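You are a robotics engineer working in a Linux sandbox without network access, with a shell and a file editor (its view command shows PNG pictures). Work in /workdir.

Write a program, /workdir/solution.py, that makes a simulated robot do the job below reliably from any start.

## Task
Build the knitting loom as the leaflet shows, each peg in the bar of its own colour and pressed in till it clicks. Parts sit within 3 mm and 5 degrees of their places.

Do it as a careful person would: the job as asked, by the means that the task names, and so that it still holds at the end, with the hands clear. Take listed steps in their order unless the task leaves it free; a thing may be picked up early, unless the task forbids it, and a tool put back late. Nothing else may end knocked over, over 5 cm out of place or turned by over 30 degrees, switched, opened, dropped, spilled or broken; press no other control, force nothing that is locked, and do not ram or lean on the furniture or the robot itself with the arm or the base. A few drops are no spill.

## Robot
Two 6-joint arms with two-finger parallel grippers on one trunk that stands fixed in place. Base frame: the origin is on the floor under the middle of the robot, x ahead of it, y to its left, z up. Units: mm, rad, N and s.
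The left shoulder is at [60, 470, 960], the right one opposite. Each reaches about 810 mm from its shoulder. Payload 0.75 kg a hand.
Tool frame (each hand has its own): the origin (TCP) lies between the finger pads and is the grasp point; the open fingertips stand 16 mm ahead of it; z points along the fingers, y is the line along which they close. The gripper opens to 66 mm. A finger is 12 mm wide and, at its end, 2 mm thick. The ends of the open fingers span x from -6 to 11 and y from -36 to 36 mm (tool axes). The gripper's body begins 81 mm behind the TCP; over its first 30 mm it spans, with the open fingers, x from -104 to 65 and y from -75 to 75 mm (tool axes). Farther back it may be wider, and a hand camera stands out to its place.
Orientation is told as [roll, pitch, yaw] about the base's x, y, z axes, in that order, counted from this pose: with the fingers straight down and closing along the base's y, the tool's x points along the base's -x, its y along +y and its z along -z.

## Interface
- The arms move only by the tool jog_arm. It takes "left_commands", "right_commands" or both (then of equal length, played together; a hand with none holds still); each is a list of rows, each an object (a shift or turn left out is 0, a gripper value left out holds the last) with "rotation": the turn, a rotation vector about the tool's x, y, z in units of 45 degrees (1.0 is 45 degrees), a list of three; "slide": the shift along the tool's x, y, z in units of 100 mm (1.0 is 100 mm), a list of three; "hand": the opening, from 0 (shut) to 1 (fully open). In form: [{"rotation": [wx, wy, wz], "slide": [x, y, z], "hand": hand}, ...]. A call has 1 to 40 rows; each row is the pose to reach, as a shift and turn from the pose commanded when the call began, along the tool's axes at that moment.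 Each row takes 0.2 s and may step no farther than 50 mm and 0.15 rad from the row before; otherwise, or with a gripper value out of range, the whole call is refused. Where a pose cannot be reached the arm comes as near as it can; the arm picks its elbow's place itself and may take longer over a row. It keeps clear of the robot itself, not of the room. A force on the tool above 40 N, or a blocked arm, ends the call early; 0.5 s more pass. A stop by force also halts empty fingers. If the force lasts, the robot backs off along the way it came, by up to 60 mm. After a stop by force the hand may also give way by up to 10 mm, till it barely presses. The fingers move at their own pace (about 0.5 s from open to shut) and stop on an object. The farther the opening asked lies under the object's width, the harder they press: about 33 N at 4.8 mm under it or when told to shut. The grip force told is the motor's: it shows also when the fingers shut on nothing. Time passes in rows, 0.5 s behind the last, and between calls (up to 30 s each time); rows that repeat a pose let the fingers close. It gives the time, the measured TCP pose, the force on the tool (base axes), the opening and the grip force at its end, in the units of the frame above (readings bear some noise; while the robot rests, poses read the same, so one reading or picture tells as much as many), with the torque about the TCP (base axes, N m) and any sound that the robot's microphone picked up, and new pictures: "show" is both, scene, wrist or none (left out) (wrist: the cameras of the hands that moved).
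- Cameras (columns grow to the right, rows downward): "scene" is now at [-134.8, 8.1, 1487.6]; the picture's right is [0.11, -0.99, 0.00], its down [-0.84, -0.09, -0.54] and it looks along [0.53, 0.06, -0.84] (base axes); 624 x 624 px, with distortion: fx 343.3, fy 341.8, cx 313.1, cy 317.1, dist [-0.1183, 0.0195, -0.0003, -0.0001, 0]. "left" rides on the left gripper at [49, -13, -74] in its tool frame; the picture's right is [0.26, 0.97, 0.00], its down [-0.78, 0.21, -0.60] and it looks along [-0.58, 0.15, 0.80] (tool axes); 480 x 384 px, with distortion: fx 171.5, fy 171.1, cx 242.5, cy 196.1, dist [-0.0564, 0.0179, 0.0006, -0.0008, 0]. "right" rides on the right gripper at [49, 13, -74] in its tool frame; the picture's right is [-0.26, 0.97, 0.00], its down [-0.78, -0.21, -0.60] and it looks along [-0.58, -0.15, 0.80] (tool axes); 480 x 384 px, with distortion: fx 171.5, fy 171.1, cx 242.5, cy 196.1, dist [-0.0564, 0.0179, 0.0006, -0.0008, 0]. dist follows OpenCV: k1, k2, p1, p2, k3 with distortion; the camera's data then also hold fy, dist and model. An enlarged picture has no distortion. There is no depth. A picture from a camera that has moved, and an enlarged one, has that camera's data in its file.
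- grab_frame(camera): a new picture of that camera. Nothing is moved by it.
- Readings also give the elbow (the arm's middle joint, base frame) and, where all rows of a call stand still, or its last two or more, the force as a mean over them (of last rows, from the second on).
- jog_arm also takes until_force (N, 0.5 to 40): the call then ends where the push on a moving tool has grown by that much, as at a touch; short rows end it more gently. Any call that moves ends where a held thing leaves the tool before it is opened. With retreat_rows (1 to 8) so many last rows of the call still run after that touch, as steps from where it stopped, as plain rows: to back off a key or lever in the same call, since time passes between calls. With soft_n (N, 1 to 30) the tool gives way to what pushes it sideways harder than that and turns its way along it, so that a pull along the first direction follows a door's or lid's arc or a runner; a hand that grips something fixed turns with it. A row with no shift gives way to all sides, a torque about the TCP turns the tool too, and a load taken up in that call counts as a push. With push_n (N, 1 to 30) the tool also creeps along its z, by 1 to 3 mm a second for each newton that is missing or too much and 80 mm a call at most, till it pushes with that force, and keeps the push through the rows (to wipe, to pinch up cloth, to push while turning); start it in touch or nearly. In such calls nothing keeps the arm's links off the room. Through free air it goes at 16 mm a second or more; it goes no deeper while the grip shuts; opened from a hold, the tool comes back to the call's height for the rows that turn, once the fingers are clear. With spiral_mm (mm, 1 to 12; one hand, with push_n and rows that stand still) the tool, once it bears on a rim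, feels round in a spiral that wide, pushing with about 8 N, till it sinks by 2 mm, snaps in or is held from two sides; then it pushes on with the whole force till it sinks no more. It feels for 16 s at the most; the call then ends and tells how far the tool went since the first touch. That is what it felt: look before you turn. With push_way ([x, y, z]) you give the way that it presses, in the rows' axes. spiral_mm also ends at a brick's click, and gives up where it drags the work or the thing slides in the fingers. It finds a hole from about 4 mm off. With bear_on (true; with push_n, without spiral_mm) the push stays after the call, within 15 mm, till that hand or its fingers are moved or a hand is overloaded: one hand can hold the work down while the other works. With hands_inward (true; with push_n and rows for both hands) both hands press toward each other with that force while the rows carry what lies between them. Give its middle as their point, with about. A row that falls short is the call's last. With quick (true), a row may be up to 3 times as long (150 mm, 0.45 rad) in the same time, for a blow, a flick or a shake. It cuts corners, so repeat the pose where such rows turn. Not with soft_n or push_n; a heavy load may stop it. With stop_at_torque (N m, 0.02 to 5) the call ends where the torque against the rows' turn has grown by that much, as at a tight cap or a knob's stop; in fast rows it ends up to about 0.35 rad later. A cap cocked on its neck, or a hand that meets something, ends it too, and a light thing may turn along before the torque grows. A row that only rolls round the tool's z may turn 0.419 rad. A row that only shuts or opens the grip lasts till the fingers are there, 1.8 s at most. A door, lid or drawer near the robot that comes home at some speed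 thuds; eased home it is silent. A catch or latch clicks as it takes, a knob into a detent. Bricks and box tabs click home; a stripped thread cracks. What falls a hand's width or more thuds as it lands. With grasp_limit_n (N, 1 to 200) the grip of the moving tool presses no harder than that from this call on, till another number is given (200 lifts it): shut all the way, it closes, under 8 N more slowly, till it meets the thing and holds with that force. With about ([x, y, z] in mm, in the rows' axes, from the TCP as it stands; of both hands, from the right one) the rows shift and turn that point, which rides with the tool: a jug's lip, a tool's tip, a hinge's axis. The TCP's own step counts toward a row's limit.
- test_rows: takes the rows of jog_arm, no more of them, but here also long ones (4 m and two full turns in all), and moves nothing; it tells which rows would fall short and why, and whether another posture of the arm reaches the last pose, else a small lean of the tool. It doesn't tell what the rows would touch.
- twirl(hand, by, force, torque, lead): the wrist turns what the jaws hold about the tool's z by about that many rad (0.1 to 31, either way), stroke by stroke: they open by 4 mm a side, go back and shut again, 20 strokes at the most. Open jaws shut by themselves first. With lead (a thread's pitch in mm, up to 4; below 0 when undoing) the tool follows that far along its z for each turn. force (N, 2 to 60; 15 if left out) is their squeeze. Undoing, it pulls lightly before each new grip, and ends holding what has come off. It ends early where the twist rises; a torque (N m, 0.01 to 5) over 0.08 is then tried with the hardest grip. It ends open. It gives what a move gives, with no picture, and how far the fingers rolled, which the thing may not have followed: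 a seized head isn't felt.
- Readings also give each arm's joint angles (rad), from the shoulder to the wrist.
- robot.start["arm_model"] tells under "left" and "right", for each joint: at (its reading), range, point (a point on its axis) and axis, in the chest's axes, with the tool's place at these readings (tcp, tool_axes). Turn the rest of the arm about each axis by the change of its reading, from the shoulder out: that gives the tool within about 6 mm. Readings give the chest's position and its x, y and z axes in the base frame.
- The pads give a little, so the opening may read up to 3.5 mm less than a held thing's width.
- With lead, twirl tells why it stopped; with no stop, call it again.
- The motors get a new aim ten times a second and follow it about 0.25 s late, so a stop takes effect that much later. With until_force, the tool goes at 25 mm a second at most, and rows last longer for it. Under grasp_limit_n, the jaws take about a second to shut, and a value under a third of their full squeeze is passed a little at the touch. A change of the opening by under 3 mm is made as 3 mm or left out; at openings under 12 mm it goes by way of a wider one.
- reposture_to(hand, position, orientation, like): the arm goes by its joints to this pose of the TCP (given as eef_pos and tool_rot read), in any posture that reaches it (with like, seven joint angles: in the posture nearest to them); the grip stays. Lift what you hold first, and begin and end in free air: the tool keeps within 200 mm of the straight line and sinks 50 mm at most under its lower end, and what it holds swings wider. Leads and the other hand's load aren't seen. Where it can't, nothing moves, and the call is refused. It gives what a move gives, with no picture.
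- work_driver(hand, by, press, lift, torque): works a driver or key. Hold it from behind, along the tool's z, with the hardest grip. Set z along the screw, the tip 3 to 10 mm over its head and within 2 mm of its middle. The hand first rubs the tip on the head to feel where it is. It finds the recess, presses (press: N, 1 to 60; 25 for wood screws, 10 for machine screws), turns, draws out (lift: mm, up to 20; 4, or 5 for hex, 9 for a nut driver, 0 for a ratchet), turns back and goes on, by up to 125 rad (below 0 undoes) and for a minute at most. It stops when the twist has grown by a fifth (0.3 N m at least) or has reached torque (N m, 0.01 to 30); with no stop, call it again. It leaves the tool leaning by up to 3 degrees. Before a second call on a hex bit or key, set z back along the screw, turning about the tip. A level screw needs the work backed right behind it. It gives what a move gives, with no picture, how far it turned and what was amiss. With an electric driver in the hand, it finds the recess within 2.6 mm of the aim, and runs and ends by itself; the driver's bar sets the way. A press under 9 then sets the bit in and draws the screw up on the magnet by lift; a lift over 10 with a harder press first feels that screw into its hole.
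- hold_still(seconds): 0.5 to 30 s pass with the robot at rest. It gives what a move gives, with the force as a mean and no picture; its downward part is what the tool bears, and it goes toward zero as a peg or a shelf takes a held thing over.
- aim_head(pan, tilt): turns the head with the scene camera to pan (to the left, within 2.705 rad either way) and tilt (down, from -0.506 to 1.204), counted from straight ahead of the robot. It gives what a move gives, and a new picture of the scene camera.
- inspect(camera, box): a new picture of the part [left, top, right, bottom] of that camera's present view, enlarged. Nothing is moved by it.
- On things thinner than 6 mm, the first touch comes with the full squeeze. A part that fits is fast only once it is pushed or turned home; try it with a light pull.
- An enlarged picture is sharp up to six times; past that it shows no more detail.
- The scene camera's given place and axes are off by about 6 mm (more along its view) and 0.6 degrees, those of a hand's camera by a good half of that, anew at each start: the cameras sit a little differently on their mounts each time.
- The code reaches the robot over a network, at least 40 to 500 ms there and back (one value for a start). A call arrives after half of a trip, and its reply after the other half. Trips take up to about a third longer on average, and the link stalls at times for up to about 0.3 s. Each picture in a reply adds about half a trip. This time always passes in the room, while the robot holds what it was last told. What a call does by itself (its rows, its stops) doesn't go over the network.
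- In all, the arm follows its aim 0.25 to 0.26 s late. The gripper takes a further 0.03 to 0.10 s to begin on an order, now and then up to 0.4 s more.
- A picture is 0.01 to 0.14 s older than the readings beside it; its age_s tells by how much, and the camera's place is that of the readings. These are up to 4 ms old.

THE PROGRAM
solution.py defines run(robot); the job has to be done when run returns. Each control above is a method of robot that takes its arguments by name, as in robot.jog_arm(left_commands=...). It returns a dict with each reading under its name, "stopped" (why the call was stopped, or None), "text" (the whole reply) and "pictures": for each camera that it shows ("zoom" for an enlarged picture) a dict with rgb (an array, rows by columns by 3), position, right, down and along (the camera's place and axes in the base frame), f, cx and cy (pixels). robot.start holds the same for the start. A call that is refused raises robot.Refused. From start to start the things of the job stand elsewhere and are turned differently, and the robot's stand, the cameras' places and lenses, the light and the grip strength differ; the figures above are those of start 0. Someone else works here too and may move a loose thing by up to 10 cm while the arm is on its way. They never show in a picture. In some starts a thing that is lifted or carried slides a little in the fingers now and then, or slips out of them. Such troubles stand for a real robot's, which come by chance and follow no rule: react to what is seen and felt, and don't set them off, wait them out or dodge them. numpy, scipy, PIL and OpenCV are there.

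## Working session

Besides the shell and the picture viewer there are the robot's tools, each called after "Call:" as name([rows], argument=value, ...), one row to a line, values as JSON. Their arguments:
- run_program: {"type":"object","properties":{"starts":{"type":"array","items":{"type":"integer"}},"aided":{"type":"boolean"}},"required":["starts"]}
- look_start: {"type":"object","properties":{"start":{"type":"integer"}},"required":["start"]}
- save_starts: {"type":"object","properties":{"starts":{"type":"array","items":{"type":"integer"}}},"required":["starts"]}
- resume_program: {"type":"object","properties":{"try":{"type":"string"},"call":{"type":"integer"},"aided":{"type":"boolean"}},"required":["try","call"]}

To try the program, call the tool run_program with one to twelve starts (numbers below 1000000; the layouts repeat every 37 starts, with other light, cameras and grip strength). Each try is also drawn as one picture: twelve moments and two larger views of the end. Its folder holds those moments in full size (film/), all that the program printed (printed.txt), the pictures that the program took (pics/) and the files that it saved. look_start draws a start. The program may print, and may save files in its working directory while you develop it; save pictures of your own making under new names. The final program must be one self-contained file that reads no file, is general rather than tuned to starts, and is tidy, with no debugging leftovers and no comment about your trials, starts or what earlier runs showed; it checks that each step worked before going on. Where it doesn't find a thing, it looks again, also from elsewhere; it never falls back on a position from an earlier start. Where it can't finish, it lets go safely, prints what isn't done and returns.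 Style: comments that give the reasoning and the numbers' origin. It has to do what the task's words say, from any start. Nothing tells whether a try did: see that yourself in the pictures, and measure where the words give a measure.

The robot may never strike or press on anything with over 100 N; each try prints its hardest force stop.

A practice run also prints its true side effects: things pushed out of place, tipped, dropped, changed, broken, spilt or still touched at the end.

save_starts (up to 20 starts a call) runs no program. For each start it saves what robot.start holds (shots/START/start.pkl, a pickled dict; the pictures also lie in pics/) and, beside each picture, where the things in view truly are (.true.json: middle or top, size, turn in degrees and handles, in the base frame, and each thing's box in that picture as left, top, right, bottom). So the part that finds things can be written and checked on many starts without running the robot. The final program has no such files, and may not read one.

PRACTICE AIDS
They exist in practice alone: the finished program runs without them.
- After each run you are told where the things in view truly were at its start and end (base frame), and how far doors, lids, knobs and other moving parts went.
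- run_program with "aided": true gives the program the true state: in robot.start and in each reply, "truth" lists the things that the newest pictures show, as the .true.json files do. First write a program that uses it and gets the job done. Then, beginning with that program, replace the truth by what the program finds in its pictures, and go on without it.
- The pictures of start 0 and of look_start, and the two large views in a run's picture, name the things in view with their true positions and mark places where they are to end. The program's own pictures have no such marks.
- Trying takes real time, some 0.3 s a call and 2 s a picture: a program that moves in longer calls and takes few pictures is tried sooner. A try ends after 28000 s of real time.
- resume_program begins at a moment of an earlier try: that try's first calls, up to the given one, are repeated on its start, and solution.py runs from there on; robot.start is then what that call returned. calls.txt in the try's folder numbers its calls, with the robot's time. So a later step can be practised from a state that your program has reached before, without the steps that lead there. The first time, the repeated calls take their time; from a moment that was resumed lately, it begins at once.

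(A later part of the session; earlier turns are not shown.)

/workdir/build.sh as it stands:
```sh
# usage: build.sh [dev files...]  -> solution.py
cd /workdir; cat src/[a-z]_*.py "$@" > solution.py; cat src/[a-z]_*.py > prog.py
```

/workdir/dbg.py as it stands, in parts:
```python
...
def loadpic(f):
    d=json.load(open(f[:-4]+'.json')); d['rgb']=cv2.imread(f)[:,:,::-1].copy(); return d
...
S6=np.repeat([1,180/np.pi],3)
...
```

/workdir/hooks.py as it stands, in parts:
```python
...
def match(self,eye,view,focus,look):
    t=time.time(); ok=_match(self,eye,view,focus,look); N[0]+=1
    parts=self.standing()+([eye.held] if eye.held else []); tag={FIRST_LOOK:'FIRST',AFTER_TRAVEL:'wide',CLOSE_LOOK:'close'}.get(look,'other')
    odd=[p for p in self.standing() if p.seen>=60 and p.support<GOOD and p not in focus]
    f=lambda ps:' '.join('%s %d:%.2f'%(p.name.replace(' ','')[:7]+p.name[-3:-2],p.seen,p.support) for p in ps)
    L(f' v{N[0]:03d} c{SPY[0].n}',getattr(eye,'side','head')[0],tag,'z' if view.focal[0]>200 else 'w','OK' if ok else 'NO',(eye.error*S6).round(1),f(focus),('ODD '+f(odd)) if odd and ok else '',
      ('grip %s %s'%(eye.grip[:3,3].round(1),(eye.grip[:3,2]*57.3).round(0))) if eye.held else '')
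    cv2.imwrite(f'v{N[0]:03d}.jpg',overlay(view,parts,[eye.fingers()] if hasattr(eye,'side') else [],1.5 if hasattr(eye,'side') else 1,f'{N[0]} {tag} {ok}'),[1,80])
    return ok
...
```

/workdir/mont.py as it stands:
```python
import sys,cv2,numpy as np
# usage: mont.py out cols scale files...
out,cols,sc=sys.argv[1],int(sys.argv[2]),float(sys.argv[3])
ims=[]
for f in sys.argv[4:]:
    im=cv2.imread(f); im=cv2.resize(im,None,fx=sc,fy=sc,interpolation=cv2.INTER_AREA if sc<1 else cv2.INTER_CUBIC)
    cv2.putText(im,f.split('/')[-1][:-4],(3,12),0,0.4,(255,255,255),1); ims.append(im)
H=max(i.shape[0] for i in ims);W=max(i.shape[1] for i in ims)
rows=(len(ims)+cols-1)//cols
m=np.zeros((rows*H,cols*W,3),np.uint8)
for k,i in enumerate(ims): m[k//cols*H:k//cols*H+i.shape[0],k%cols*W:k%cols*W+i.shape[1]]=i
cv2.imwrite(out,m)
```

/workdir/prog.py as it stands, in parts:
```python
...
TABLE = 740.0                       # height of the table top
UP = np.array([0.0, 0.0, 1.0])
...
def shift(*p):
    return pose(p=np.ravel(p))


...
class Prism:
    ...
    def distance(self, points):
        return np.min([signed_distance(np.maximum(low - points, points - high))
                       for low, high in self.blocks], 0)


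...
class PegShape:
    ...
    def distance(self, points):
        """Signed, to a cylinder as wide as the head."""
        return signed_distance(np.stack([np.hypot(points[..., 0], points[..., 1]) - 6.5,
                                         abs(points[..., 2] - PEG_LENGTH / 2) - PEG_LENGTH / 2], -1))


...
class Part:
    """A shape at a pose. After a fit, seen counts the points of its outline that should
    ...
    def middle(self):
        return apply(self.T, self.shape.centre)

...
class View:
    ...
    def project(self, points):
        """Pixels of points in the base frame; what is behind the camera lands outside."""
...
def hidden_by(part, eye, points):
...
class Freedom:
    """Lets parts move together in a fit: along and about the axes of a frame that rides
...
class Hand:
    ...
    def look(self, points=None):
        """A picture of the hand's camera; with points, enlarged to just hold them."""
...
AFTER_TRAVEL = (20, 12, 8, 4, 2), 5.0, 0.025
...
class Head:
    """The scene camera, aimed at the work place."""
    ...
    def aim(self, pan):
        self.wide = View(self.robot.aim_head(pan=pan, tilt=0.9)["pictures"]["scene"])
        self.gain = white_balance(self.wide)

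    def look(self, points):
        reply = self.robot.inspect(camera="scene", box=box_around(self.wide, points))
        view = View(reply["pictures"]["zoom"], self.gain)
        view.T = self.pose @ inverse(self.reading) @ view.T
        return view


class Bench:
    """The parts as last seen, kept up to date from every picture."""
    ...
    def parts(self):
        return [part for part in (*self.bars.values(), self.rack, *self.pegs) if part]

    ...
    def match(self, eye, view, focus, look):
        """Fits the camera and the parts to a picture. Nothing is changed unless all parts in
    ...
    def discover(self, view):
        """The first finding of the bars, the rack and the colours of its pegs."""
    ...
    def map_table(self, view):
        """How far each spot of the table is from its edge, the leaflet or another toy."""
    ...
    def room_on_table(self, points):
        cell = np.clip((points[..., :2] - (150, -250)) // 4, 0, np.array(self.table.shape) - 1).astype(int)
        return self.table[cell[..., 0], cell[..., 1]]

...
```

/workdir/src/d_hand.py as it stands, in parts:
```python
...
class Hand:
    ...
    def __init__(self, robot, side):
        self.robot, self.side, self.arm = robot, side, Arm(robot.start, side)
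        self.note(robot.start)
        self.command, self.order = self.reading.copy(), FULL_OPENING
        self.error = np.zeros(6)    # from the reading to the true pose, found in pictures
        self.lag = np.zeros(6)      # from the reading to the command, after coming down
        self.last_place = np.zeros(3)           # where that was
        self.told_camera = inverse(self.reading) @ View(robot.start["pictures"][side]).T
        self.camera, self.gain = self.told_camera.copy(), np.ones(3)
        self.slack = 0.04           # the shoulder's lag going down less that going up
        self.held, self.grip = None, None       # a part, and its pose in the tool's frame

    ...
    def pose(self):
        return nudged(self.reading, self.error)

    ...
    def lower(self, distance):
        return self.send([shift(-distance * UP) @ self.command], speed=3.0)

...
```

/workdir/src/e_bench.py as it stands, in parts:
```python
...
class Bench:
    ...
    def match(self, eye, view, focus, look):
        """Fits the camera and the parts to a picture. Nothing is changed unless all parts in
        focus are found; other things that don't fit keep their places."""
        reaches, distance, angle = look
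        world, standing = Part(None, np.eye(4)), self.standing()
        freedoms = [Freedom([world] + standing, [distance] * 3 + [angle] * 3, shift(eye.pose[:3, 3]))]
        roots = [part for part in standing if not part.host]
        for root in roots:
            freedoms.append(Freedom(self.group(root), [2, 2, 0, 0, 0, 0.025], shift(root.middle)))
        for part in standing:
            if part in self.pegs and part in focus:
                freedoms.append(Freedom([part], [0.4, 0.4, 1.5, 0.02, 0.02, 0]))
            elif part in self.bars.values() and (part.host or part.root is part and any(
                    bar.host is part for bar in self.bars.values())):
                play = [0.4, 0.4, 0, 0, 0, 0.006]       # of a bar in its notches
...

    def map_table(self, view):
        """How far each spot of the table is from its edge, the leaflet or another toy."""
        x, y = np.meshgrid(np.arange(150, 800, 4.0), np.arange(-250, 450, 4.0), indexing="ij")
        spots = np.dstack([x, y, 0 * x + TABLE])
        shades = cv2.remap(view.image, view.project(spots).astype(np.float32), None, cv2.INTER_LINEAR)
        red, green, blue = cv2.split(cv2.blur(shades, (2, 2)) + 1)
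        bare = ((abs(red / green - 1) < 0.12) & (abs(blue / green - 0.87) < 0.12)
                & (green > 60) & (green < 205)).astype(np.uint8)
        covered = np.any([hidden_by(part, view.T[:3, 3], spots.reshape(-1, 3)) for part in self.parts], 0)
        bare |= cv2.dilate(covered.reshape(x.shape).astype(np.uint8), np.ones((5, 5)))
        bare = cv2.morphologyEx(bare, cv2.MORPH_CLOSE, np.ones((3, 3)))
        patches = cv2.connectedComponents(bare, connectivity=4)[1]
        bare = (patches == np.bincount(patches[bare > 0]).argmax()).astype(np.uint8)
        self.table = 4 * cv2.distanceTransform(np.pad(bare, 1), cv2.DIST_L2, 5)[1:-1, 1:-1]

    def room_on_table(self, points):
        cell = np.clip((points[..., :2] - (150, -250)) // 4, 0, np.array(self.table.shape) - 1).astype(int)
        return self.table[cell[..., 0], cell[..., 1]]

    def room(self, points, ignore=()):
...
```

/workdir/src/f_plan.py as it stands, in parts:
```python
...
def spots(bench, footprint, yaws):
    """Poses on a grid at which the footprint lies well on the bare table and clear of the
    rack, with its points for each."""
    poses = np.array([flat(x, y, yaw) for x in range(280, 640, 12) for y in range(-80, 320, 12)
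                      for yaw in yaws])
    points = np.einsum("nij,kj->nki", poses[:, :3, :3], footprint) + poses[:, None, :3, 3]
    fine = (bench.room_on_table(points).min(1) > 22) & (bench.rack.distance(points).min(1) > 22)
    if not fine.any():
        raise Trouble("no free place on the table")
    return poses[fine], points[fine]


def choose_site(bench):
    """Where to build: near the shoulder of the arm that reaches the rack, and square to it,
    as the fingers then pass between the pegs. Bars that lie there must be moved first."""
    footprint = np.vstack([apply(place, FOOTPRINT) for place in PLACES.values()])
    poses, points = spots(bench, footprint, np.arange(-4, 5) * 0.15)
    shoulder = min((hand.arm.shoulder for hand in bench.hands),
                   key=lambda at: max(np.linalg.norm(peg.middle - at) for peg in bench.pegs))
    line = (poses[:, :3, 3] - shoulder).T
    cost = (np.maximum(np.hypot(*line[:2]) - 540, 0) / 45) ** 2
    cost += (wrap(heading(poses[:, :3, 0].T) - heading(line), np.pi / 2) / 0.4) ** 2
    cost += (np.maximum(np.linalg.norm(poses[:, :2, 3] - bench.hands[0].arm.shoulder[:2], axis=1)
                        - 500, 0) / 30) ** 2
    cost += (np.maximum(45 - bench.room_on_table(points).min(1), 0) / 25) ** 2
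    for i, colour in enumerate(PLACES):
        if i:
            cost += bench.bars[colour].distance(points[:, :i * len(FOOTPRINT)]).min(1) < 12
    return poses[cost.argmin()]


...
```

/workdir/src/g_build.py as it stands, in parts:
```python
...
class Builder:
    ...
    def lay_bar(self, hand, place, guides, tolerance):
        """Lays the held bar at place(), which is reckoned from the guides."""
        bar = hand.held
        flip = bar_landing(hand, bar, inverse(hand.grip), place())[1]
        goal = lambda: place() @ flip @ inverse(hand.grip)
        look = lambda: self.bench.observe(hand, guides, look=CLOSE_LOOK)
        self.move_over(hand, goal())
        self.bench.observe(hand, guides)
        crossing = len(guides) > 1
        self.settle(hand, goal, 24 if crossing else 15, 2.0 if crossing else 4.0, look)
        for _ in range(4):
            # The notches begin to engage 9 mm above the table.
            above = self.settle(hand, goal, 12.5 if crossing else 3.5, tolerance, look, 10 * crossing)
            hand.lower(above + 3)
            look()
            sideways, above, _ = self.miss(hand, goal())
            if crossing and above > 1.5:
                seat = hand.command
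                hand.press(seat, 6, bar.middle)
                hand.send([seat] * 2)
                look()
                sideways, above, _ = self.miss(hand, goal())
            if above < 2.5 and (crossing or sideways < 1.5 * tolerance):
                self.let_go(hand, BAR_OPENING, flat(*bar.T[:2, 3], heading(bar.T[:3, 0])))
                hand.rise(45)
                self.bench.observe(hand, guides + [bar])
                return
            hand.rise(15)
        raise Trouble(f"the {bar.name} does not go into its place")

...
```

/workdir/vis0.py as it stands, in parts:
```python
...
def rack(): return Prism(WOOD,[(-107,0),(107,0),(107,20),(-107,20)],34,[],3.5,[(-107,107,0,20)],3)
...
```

```bash
cd /workdir; cut -c1-220 runs/018_start0/log.txt | head -70
```

```text
      find_fingers True [ 2.36  0.25 -2.09] gain [0.89 0.9  0.92] (0.8s)
      find_fingers True [-1.64  3.63  5.08] gain [0.88 0.86 0.87] (1.2s)
survey c4 t6
      seek teal bar True 486.2 162.4 -15.0 312:0.23 (0.7s)
      seek pink bar True 487.8 82.9 -1.5 311:0.30 (0.6s)
      seek yellow bar True 309.4 132.7 88.8 321:0.33 (0.6s)
      seek purple bar True 637.2 127.6 87.4 324:0.31 (0.6s)
      seek rack True 508.5 -58.4 2.3 191:0.07 (1.9s)
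 v001 c6 h wide z OK [  6.6   0.8 -10.3  -0.1   0.6   0.2]  ODD yellowpp 115:0.33 tealpegp 115:0.48 purplepp 114:0.28 tealpegp 117:0.37 yellowpp 117:0.37 
      choose_site 376.0 64.0 34.4 (0.4s)
      choose_aside 304.0 196.0 87.9 
pick_bar c6 t8 yellow bar
      choose_bar_grasp left [-3.  0. 20.] z[ 0.  0. -1.] strain 0.0 
 v002 c8 l wide w OK [ 9.2  8.2  0.1 -0.1 -0.3  0.8] yellowbb 242:0.98  
 v003 c10 l close w OK [ 9.2  8.   0.2 -0.  -0.3  0.7] yellowbb 311:0.98  
      miss 2.99 h29.2 a0.7 F[-1. -1.  3.] w31.9 lag[-1.6  3.5 -7.1] 
 v004 c12 l close w OK [ 8.9  8.   0.3  0.  -0.2  0.7] yellowbb 311:0.95  
      miss 1.41 h21.6 a0.1 F[-0. -2.  3.] w31.9 lag[-2.1  3.5 -7. ] 
 v005 c14 l close w OK [ 9.   7.7  0.  -0.  -0.2  0.6] yellowbb 310:0.98  
 v006 c17 l wide w OK [ 9.1  8.7  2.9 -0.5  0.4  0.7] yellowbb 227:0.95  grip [ 1.5  0.1 21.9] [ -0.  -0. -57.]
lay_bar c17 t32 left
 v007 c19 l wide w OK [ 8.2  9.2  2.3 -0.3  0.2  0.6] yellowbb 228:0.94  grip [ 1.5  0.  22. ] [ -0.   0. -57.]
 v008 c21 l close w OK [ 8.   9.2  1.9 -0.3  0.2  0.6] yellowbb 227:0.96  grip [ 1.5  0.  21.9] [ -0.   0. -57.]
      miss 1.50 h13.2 a0.5 F[ 1. -2.  3.] w18.7 lag[-2.   3.8 -6.7] 
 v009 c23 l close w OK [ 7.9  9.1  1.9 -0.2  0.2  0.6] yellowbb 227:0.97  grip [ 1.6  0.1 21.9] [ -1.   0. -57.]
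      miss 0.92 h4.3 a0.4 F[ 1. -2.  8.] w18.7 lag[-2.2  4.8 -7.1] 
 v010 c25 l close w OK [ 7.8  9.2  1.7 -0.2  0.2  0.6] yellowbb 228:0.99  grip [ 1.8  0.1 21.9] [ -2.  -0. -57.]
      miss 1.92 h3.8 a1.3 F[-2.  2. 21.] w18.7 lag[-2.2  4.8 -7.1] 
 v011 c28 l close w OK [ 7.8  9.1  1.8 -0.2  0.1  0.6] yellowbb 228:0.98  grip [ 1.9  0.1 21.8] [ -2.  -0. -57.]
      miss 1.21 h4.1 a0.6 F[ 0. -2.  8.] w18.7 lag[-2.5  5.  -7.4] 
 v012 c30 l close w OK [ 7.6  9.1  1.7 -0.2  0.1  0.6] yellowbb 228:0.97  grip [ 2.1  0.1 21.8] [ -3.  -0. -57.]
      miss 1.84 h3.8 a1.3 F[-3.  4. 22.] w18.7 lag[-2.5  5.  -7.4] 
 v013 c33 l close w OK [ 7.8  9.2  1.7 -0.1  0.2  0.6] yellowbb 228:0.99  grip [ 2.2  0.1 21.8] [ -4.  -0. -57.]
      miss 1.03 h4.2 a0.4 F[ 0. -2.  8.] w18.7 lag[-2.2  5.2 -7.7] 
 v014 c35 l close w OK [ 7.6  9.2  1.8 -0.1  0.1  0.6] yellowbb 233:0.99  grip [ 2.4  0.1 21.8] [ -5.  -0. -57.]
      miss 1.23 h3.7 a1.1 F[-5.  4. 23.] w18.7 lag[-2.2  5.2 -7.7] 
 v015 c38 l close w OK [ 7.7  9.2  1.6 -0.1  0.1  0.6] yellowbb 234:0.99  grip [ 2.6  0.1 21.7] [ -6.  -0. -57.]
      miss 1.67 h3.7 a0.9 F[-1. -1.  8.] w18.7 lag[-2.4  4.9 -7.8] 
 v016 c40 l close w OK [ 7.7  9.1  1.6 -0.1  0.1  0.6] yellowbb 234:0.99  grip [ 2.7  0.1 21.7] [ -6.  -0. -57.]
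      miss 1.72 h3.7 a1.1 F[-6.  6. 23.] w18.7 lag[-2.4  4.9 -7.8] 
Traceback (most recent call last):
  File "solution.py", line 1412, in run
    try: _run(SPY[0])
         ~~~~^^^^^^^^
  File "solution.py", line 1346, in run
    Builder(robot).build()
    ~~~~~~~~~~~~~~~~~~~~^^
  File "solution.py", line 1337, in build
    self.build_frame()
    ~~~~~~~~~~~~~~~~^^
  File "solution.py", line 1257, in build_frame
    self.lay_bar(self.pick_bar(bars[other], aside), lambda: aside, [], 3.0)
    ~~~~~~~~~~~~^^^^^^^^^^^^^^^^^^^^^^^^^^^^^^^^^^^^^^^^^^^^^^^^^^^^^^^^^^^
  File "solution.py", line 1393, in w
    t=time.time(); r=fn(*a,**k); s=show(a,r)
                     ~~^^^^^^^^
  File "solution.py", line 1247, in lay_bar
    raise Trouble(f"the {bar.name} does not go into its place")
<run_path>.Trouble: the yellow bar does not go into its place

END calls 41 clock 67.7 real 58
```

```bash
cd /workdir; python3 mont.py m.png 2 0.9 runs/018_start0/v001.jpg runs/018_start0/v005.jpg runs/018_start0/v006.jpg runs/018_start0/v016.jpg
```

```text
(no output)
```

View /workdir/m.png

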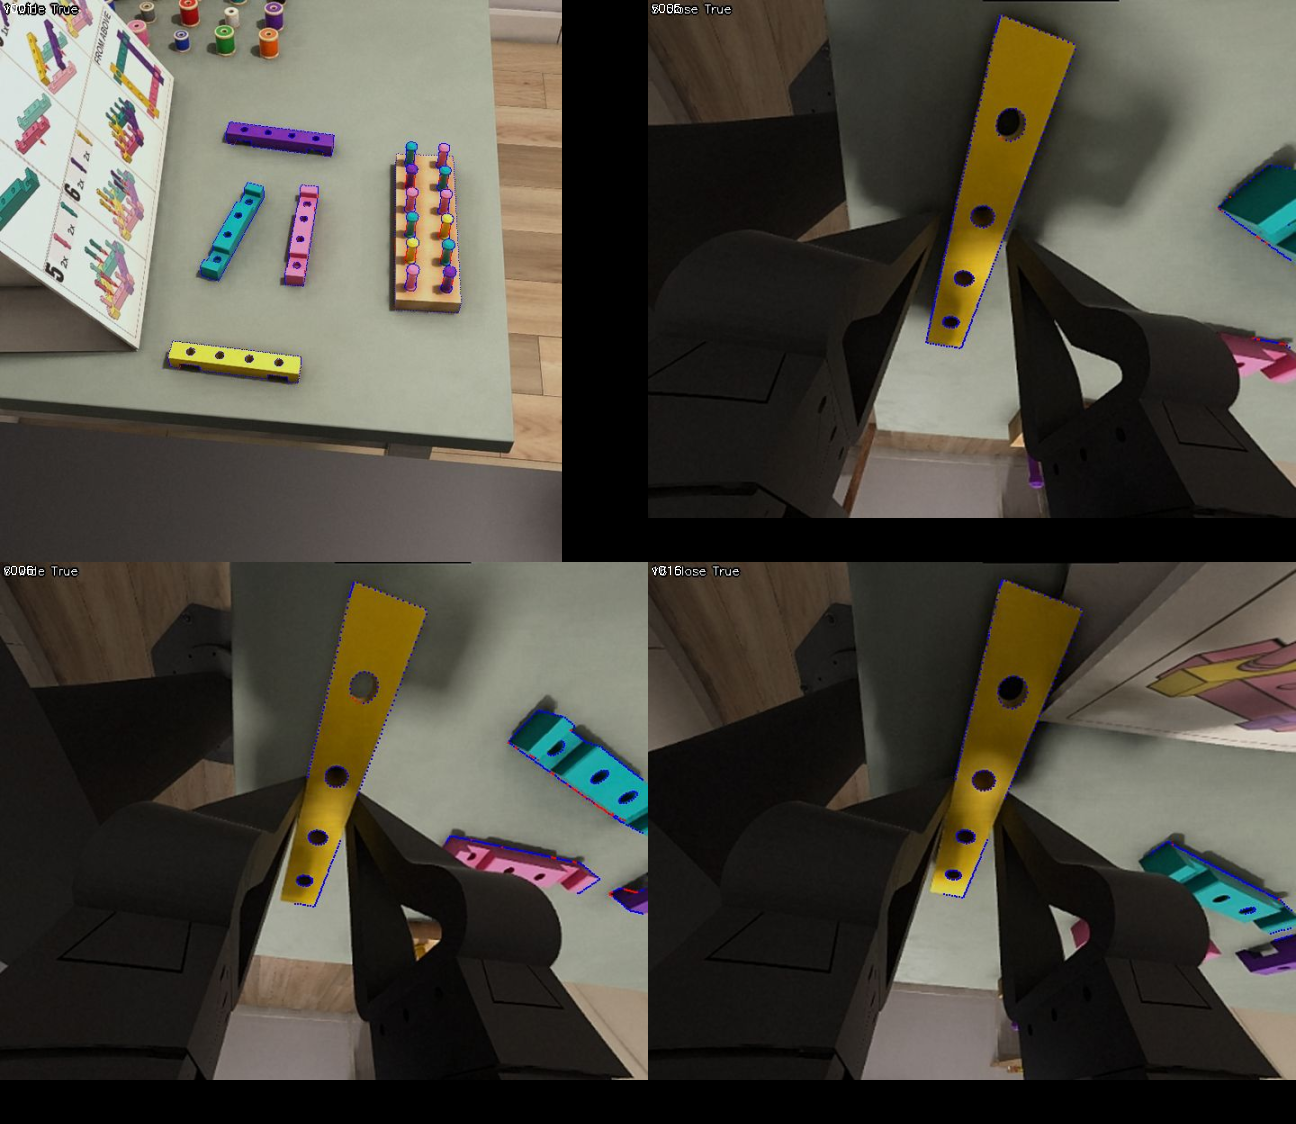

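```bash
cd /workdir; cat > /tmp/q5.py <<'E'
exec(open('prog.py').read()); exec(open('dbg.py').read())
import sys; d=sys.argv[1]
class R:
    def aim_head(s,**k): return {'pictures':{'scene':loadpic(sorted(glob.glob(d+'/pics/*scene.png'))[1])}}
    def inspect(s,**k): return {'pictures':{'zoom':loadpic(sorted(glob.glob(d+'/pics/*zoom.png'))[0])}}
h=Head(R()); h.aim(.1); v=h.look([(300,0,740)]); b=Bench(); print(b.discover(v)); print(b.match(h,v,[],AFTER_TRAVEL),h.error*S6)
print([(p.name,p.T[:2,3].round()) for p in b.parts[:5]]); b.map_table(v)
x,y=np.meshgrid(np.arange(800,150,-1.),np.arange(450,-250,-1.),indexing='ij'); sp=np.dstack([x,y,0*x+TABLE])
im=np.clip(cv2.remap(v.image,v.project(sp).astype(np.float32),None,1),0,255).astype(np.uint8)[:,:,::-1].copy(); r=b.room_on_table(sp)
im[(r>0)&(r<6)]=(0,0,255); im[(r>22)&(r<27)]=(255,0,0); cv2.imwrite('m.png',im)
E
python3 /tmp/q5.py runs/018_start0
```

```text
True
True [  6.6    0.79 -10.26  -0.09   0.56   0.2 ]
[('teal bar', array([484., 161.])), ('pink bar', array([487.,  83.])), ('yellow bar', array([314., 132.])), ('purple bar', array([635., 127.])), ('rack', array([508., -56.]))]
```

View /workdir/m.png

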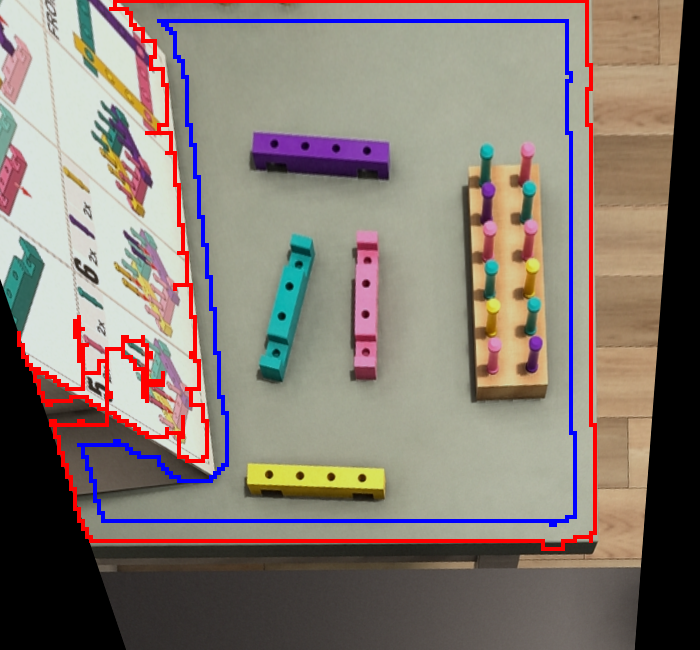

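```bash
cd /workdir; python3 - <<'E'
s=open('src/e_bench.py').read()
old=s[s.index('    def map_table'):s.index('    def room_on_table')]
new='''    def map_table(self, view):
        """How far each spot of the table is from its edge, the leaflet or another toy. Bare
        table has the table's colour and no sharp edges, but for the parts and their shadows."""
        x, y = np.meshgrid(np.arange(150, 800, 4.0), np.arange(-250, 450, 4.0), indexing="ij")
        spots, smooth = np.dstack([x, y, 0 * x + TABLE]), cv2.GaussianBlur(view.image, (0, 0), 1.2)
        slope = cv2.dilate(np.hypot(*np.gradient(smooth.mean(2))), np.ones((5, 5)))
        red, green, blue, slope = cv2.split(cv2.remap(
            np.dstack([smooth + 1, slope]), view.project(spots).astype(np.float32), None, cv2.INTER_LINEAR))
        covered = np.any([hidden_by(part, view.T[:3, 3], spots.reshape(-1, 3)) for part in self.parts], 0)
        from_parts = 4 * cv2.distanceTransform(np.uint8(~covered).reshape(x.shape), cv2.DIST_L2, 5)
        plain = (abs(red / green - 1) < 0.12) & (abs(blue / green - 0.87) < 0.12) & (green > 50)
        bare = np.uint8((plain | (from_parts < 13)) & ((slope < 5) | (from_parts < 28)))
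        patches = cv2.connectedComponents(bare, connectivity=4)[1]
        bare = np.pad(np.uint8(patches == np.bincount(patches[bare > 0]).argmax()), 1)
        _, specks, sizes, _ = cv2.connectedComponentsWithStats(1 - bare)
        bare |= sizes[specks, cv2.CC_STAT_AREA] < 25
        self.table = 4 * cv2.distanceTransform(bare, cv2.DIST_L2, 5)[1:-1, 1:-1]

'''
s=s.replace(old,new)
s=s.replace('''        world, standing = Part(None, np.eye(4)), self.standing()
        freedoms = [Freedom([world] + standing, [distance] * 3 + [angle] * 3, shift(eye.pose[:3, 3]))]
''','''        world, standing, spread = Part(None, np.eye(4)), self.standing(), np.repeat([distance, angle], 3)
        if not isinstance(eye, Head):
            # Far things are seen too coarsely to tell where the hand is.
            near = {part.root for part in standing
                    if part in focus or np.hypot(*(part.middle - eye.pose[:3, 3])[:2]) < 100}
            standing = [part for part in standing if part.root in near]
            spread *= 1.0 if any(part in focus for part in standing) else 0.05
        freedoms = [Freedom([world] + standing, spread, shift(eye.pose[:3, 3]))]
''')
open('src/e_bench.py','w').write(s)
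s=open('src/d_hand.py').read()
s=s.replace("self.lag = np.zeros(6)      # from the reading to the command, after coming down","self.lag = np.r_[-7 * UP, 0, 0, 0]      # from the reading to the command, after coming down")
open('src/d_hand.py','w').write(s)
s=open('src/f_plan.py').read()
s=s.replace("""    fine = (bench.room_on_table(points).min(1) > 22) & (bench.rack.distance(points).min(1) > 22)
""","""    fine = (bench.room_on_table(points).min(1) > 22) & (bench.rack.distance(points).min(1) > 22)
    # The leaflet rises on the left; the gripper's body clears it where the bars lie.
    fine &= poses[:, 1, 3] < max(bar.middle[1] for bar in bench.bars.values()) + 35
""")
open('src/f_plan.py','w').write(s)
s=open('src/g_build.py').read()
s=s.replace("""            if above < 2.5 and (crossing or sideways < 1.5 * tolerance):""","""            if not guides or above < 2.5 and (crossing or sideways < 1.5 * tolerance):""")
s=s.replace("hand.lower(above + 3)","hand.lower(above + 2)")
open('src/g_build.py','w').write(s)
s=open('hooks.py').read()
s=s.replace("t=time.time(); ok=_match","[setattr(p,'seen',0) for p in self.parts]; ok=_match")
open('hooks.py','w').write(s)
E
sh build.sh dbg.py hooks.py; python3 /tmp/q5.py runs/018_start0
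```

```text
True
True [  6.6    0.79 -10.26  -0.09   0.56   0.2 ]
[('teal bar', array([484., 161.])), ('pink bar', array([487.,  83.])), ('yellow bar', array([314., 132.])), ('purple bar', array([635., 127.])), ('rack', array([508., -56.]))]<string>:942: RuntimeWarning: invalid value encountered in divide
```

View /workdir/m.png

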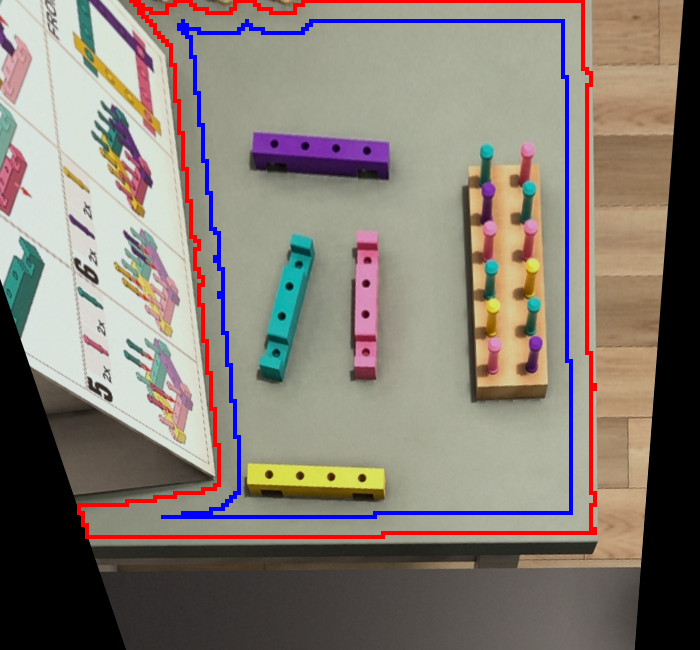

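```bash
cd /workdir; python3 - <<'E'
s=open('src/e_bench.py').read()
s=s.replace("plain = (abs(red / green - 1) < 0.12) & (abs(blue / green - 0.87) < 0.12) & (green > 50)","plain = (np.maximum(abs(red - green), abs(blue - 0.87 * green)) < 0.12 * green) & (green > 50)").replace("np.dstack([smooth + 1, slope])","np.dstack([smooth, slope])")
open('src/e_bench.py','w').write(s)
s=open('src/f_plan.py').read()
s=s.replace("fine = (bench.room_on_table(points).min(1) > 22)","fine = (bench.room_on_table(points).min(1) > 18)").replace("np.maximum(45 - bench","np.maximum(40 - bench")
open('src/f_plan.py','w').write(s)
E
sh build.sh dbg.py hooks.py
```

```text
(no output)
```

Call:
run_program(starts=[0], aided=true)

```text
start 0: the program ran to its end; ended at 148 s after 87 calls; force stops 0; side effects: loom yellow is still touched; loom yellow does not stay where it was left; picture: runs/019_start0/film.png
truly, at the start (base frame, mm): loom bar middle [474.0, 150.0, 749.0], turned -15.0 degrees; loom bar middle [476.0, 72.0, 749.0], turned -2.0 degrees; loom bar middle [304.0, 123.0, 749.0], turned 87.0 degrees; loom bar middle [624.0, 114.0, 749.0], turned 85.0 degrees; loom peg middle [442.0, -87.0, 770.0], turned 92.0 degrees; loom peg middle [550.0, -83.0, 770.0], turned 92.0 degrees; loom peg middle [405.0, -50.0, 770.0], turned 92.0 degrees; loom peg middle [513.0, -47.0, 770.0], turned 92.0 degrees; loom peg middle [477.0, -48.0, 770.0], turned 92.0 degrees; loom peg middle [585.0, -44.0, 770.0], turned 92.0 degrees; loom peg middle [514.0, -85.0, 770.0], turned 92.0 degrees; loom peg middle [586.0, -82.0, 770.0], turned 92.0 degrees; loom peg middle [441.0, -49.0, 770.0], turned 92.0 degrees; loom peg middle [478.0, -86.0, 770.0], turned 92.0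 degrees; loom peg middle [549.0, -46.0, 770.0], turned 92.0 degrees; loom peg middle [406.0, -88.0, 770.0], turned 92.0 degrees
truly, at the end (base frame, mm): loom bar middle [341.0, 89.0, 749.0], turned 34.0 degrees; loom bar middle [392.0, 15.0, 749.0], turned 35.0 degrees; loom bar middle [329.0, 29.0, 773.0], turned -55.0 degrees; loom bar middle [624.0, 114.0, 749.0], turned 85.0 degrees; loom peg middle [442.0, -87.0, 770.0], turned 92.0 degrees; loom peg middle [550.0, -83.0, 770.0], turned 92.0 degrees; loom peg middle [405.0, -50.0, 770.0], turned 92.0 degrees; loom peg middle [513.0, -47.0, 770.0], turned 92.0 degrees; loom peg middle [477.0, -48.0, 770.0], turned 92.0 degrees; loom peg middle [585.0, -44.0, 770.0], turned 92.0 degrees; loom peg middle [514.0, -85.0, 770.0], turned 92.0 degrees; loom peg middle [586.0, -82.0, 770.0], turned 92.0 degrees; loom peg middle [441.0, -49.0, 770.0], turned 92.0 degrees; loom peg middle [478.0, -86.0, 770.0], turned 92.0 degrees; loom peg middle [549.0, -46.0, 770.0], turned 92.0 degrees; loom peg middle [406.0, -88.0, 770.0], turned 92.0 degrees
des, look=CLOSE_LOOK)
                   ~~~~~~~~~~~~~~~~~~^^^^^^^^^^^^^^^^^^^^^^^^^^^^^^^
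  File "solution.py", line 914, in observe
    raise Trouble("cannot make out the " + " and the ".join(
        part.name for part in focus if not part.shows))
<run_path>.Trouble: cannot make out the pink bar
```

```bash
cd /workdir; cut -c1-170 runs/019_start0/log.txt | sed -n '10,200p' | grep -v '^  File\|^    [a-z~ ]*[(~^]' | head -90; ls runs/019_start0/v*.jpg | tail -1
```

```text
      choose_site 376.0 64.0 34.4 (0.4s)
      choose_aside 340.0 172.0 30.6 
pick_bar c6 t8 yellow bar
      choose_bar_grasp left [-3.  0. 20.] z[ 0.  0. -1.] strain 0.0 
 v002 c8 l wide w OK [ 8.3  7.3  0.1  0.1 -0.7  0.3] yellowbb 240:0.98  
 v003 c10 l close w OK [ 8.4  7.3  0.2  0.  -0.6  0.3] yellowbb 311:0.97  
      miss 3.02 h21.8 a0.8 F[-0. -2.  3.] w31.9 lag[-2.   3.5 -7.2] 
 v004 c12 l close w OK [ 8.4  7.3  0.2  0.  -0.3  0.3] yellowbb 311:0.97  
      miss 0.98 h21.6 a0.3 F[-0. -2.  3.] w31.9 lag[-2.2  3.7 -7.1] 
 v005 c14 l close w OK [ 8.5  7.3  0.4  0.  -0.2  0.3] yellowbb 310:0.98  
 v006 c17 l wide w OK [ 8.5  7.3  0.4  0.  -0.2  0.3] yellowbb 225:0.97  grip [ 1.8  0.2 19.4] [  0.  -1. -57.]
lay_bar c17 t32 left
 v007 c19 l wide w OK [ 8.5  7.3  0.4  0.  -0.2  0.3] yellowbb 225:0.99  grip [ 1.8  0.2 19.4] [  0.  -0. -57.]
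 v008 c21 l close w OK [ 8.5  7.3  0.4  0.  -0.2  0.3] yellowbb 225:0.99  grip [ 1.8  0.2 19.4] [  0.  -0. -57.]
      miss 1.27 h14.2 a0.3 F[ 0. -1.  3.] w18.7 lag[-1.9  3.9 -6.4] 
 v009 c23 l close w OK [ 8.5  7.3  0.4  0.  -0.2  0.3] yellowbb 225:0.98  grip [ 1.8  0.2 19.4] [  0.  -1. -57.]
      miss 1.01 h3.2 a0.2 F[ 1. -2.  2.] w18.7 lag[-1.7  4.3 -6.2] 
 v010 c25 l close w OK [ 8.5  7.3  0.4  0.  -0.2  0.3] yellowbb 226:0.99  grip [ 1.8  0.2 19.4] [  0.  -1. -57.]
      miss 1.21 h0.5 a0.3 F[-1. -1. 10.] w18.7 lag[-1.7  4.3 -6.2] 
 v011 c28 l wide w OK [ 8.7  7.   0.3  0.5 -0.   0.3] yellowbb 311:0.99  
pick_bar c28 t49 teal bar
      choose_bar_grasp left [ 1.15  0.   21.19] z[ 0.2   0.   -0.98] strain 0.0 
 v012 c30 l wide w OK [ 9.9 10.9  0.9 -0.2 -0.1  0.5] tealbarb 319:0.99  
 v013 c32 l close w OK [ 9.9 11.   0.6 -0.3 -0.   0.5] tealbarb 316:0.94  
      miss 1.33 h22.0 a0.4 F[ 0. -1.  4.] w31.7 lag[-0.7  4.2 -7.2] 
 v014 c34 l close w OK [ 9.9 10.9  0.4 -0.4 -0.   0.5] tealbarb 309:0.93  
 v015 c37 l wide w OK [ 9.9 10.9  0.4 -0.4 -0.   0.5] tealbarb 226:0.96  grip [ 3.4  0.3 20.4] [-11.  -1. -56.]
lay_bar c37 t66 left
 v016 c39 l wide w OK [ 9.9 10.9  0.5 -0.4 -0.   0.5] tealbarb 226:0.94  grip [ 3.5  0.1 20.3] [-11.  -0. -56.]
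 v017 c41 l close w OK [ 9.9 10.9  0.5 -0.4 -0.   0.5] tealbarb 226:0.97  grip [ 3.5  0.1 20.3] [-11.  -0. -56.]
      miss 1.03 h14.2 a0.4 F[ 1. -2.  3.] w18.7 lag[-1.   3.9 -6.7] 
 v018 c43 l close w OK [ 9.9 10.9  0.5 -0.4 -0.   0.5] tealbarb 226:0.97  grip [ 3.4  0.  20.4] [-11.   0. -56.]
      miss 1.09 h3.9 a0.2 F[ 1. -2.  3.] w18.7 lag[-1.2  4.  -7. ] 
 v019 c45 l close w OK [ 9.9 10.9  0.5 -0.4 -0.   0.5] tealbarb 226:0.96  grip [ 3.4  0.1 20.4] [-11.  -0. -56.]
      miss 1.50 h0.2 a0.2 F[0. 0. 7.] w18.7 lag[-1.2  4.  -7. ] 
 v020 c48 l wide w OK [10.  10.8  0.6 -0.  -0.2  0.5] tealbarb 317:0.99  
pick_bar c48 t84 pink bar
      choose_bar_grasp left [-0.74  0.   21.7 ] z[ 0.39  0.   -0.92] strain 0.3 
 v021 c50 l wide w OK [10.4  9.8  0.8 -0.1 -0.2  0.5] pinkbarb 284:0.99  
 v022 c52 l close w OK [10.4  9.8  0.7 -0.2 -0.1  0.5] pinkbarb 297:0.92  
      miss 0.67 h21.5 a0.2 F[ 1. -2.  3.] w31.7 lag[-1.   4.2 -7.2] 
 v023 c54 l close w OK [10.3  9.8  0.7 -0.2 -0.2  0.5] pinkbarb 296:0.91  
 v024 c57 l wide w OK [10.3  9.8  0.7 -0.2 -0.2  0.5] pinkbarb 215:0.89  grip [ 6.6  0.1 20.2] [-22.  -0. -53.]
lay_bar c57 t98 left
 v025 c59 l wide w OK [11.   9.6  1.1  0.2 -0.3  0.5] tealbarb 319:0.83 pinkbarb 214:0.88 ODD yellowpp 125:0.29 tealpegp 121:0.45 pinkpegp 108:0.46 purplepp 60:0.14 tealp
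 v026 c61 l close w OK [11.   9.7  0.4  0.1 -0.4  0.4] tealbarb 187:0.66 pinkbarb 215:0.97  grip [ 6.6  0.  20.2] [-22.   0. -53.]
      miss 1.88 h12.1 a0.6 F[-1.  1.  3.] w18.7 lag[ 0.1  3.  -5.2] 
 v027 c63 l close w OK [11.   9.7  0.5 -0.  -0.4  0.4] tealbarb 146:0.64 pinkbarb 215:0.97  grip [ 6.6  0.  20.2] [-22.   0. -53.]
      miss 1.34 h5.0 a0.3 F[ 1. -2.  2.] w18.7 lag[ 0.   3.4 -6.2] 
 v028 c65 l close w OK [11.   9.8  0.5 -0.  -0.3  0.4] tealbarb 143:0.62 pinkbarb 214:0.97  grip [ 6.6  0.  20.3] [-22.   0. -53.]
      miss 1.19 h3.8 a0.3 F[ 1. -2.  3.] w18.7 lag[ 0.   3.7 -6.6] 
 v029 c67 l close w OK [10.9  9.7  0.7 -0.1 -0.3  0.4] tealbarb 142:0.61 pinkbarb 214:0.97  grip [ 6.6  0.  20.3] [-22.   0. -53.]
      miss 0.48 h3.0 a0.1 F[ 0. -3.  3.] w18.7 lag[-0.   3.7 -6.7] 
 v030 c69 l close w OK [11.   9.8  0.6 -0.1 -0.2  0.4] tealbarb 136:0.63 pinkbarb 214:0.97  grip [ 6.6  0.1 20.3] [-22.   0. -53.]
      miss 0.56 h-0.2 a0.4 F[-6. 10.  6.] w18.7 lag[-0.   3.7 -6.7] 
 v031 c72 l wide w OK [10.8 10.   0.5  0.1 -0.4  0.4] tealbarb 267:0.69 pinkbarb 286:0.99 ODD yellowpp 99:0.23 tealpegp 78:0.48 yellowpp 98:0.22 
pick_bar c72 t122 yellow bar
      choose_bar_grasp left [ 1.15  0.   21.19] z[ 0.2   0.   -0.98] strain 0.0 
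 v032 c74 l wide w OK [ 9.5 11.2  0.8 -0.3 -0.3  0.3] yellowbb 292:0.99  
 v033 c76 l close w OK [ 9.4 10.8  0.6 -0.3 -0.3  0.3] yellowbb 315:0.99  
      miss 2.09 h21.3 a0.3 F[ 0. -1.  3.] w31.7 lag[-1.4  4.  -6.9] 
 v034 c78 l close w OK [ 9.5 10.8  0.5 -0.3 -0.3  0.3] yellowbb 315:0.99  
      miss 0.67 h21.1 a0.3 F[0. 0. 3.] w31.7 lag[-1.3  4.3 -6.7] 
 v035 c80 l close w OK [ 9.5 10.8  0.3 -0.3 -0.3  0.3] yellowbb 314:0.99 ODD tealbarb 120:0.45 
 v036 c83 l wide w OK [ 9.5 10.8  0.4 -0.3 -0.3  0.3] yellowbb 229:0.98  grip [ 5.7  0.1 20.8] [-11.  -0. -56.]
lay_bar c83 t140 left
 v037 c85 l wide w OK [11.1  9.2  0.3  0.1 -0.1  0.3] tealbarb 227:0.89 pinkbarb 141:0.95 yellowbb 229:0.96  grip [ 5.8  0.2 20.7] [-12.  -1. -56.]
 v038 c87 l close w NO [11.1  9.2  0.3  0.1 -0.1  0.3] tealbarb 247:0.88 pinkbarb 41:0.25 yellowbb 227:0.99  grip [ 5.8  0.2 20.7] [-12.  -1. -56.]
 v039 c87 l FIRST w NO [11.1  9.2  0.3  0.1 -0.1  0.3] tealbarb 247:0.88 pinkbarb 41:0.47 yellowbb 227:0.99  grip [ 5.8  0.2 20.7] [-12.  -1. -56.]
      seek teal bar True 352.3 99.5 34.4 222:0.14 (0.3s)
      seek pink bar False 403.1 25.1 35.0 38:0.04 (0.3s)
 v040 c87 l wide w NO [11.1  9.2  0.3  0.1 -0.1  0.3] tealbarb 247:0.88 pinkbarb 42:0.46 yellowbb 227:0.99  grip [ 5.8  0.2 20.7] [-12.  -1. -56.]
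Traceback (most recent call last):
<run_path>.Trouble: cannot make out the pink bar

END calls 87 clock 147.2 real 105
runs/019_start0/v040.jpg
```

```bash
cd /workdir; python3 mont.py m.png 2 0.9 runs/019_start0/v025.jpg runs/019_start0/v029.jpg runs/019_start0/v037.jpg runs/019_start0/v038.jpg
```

```text
(no output)
```

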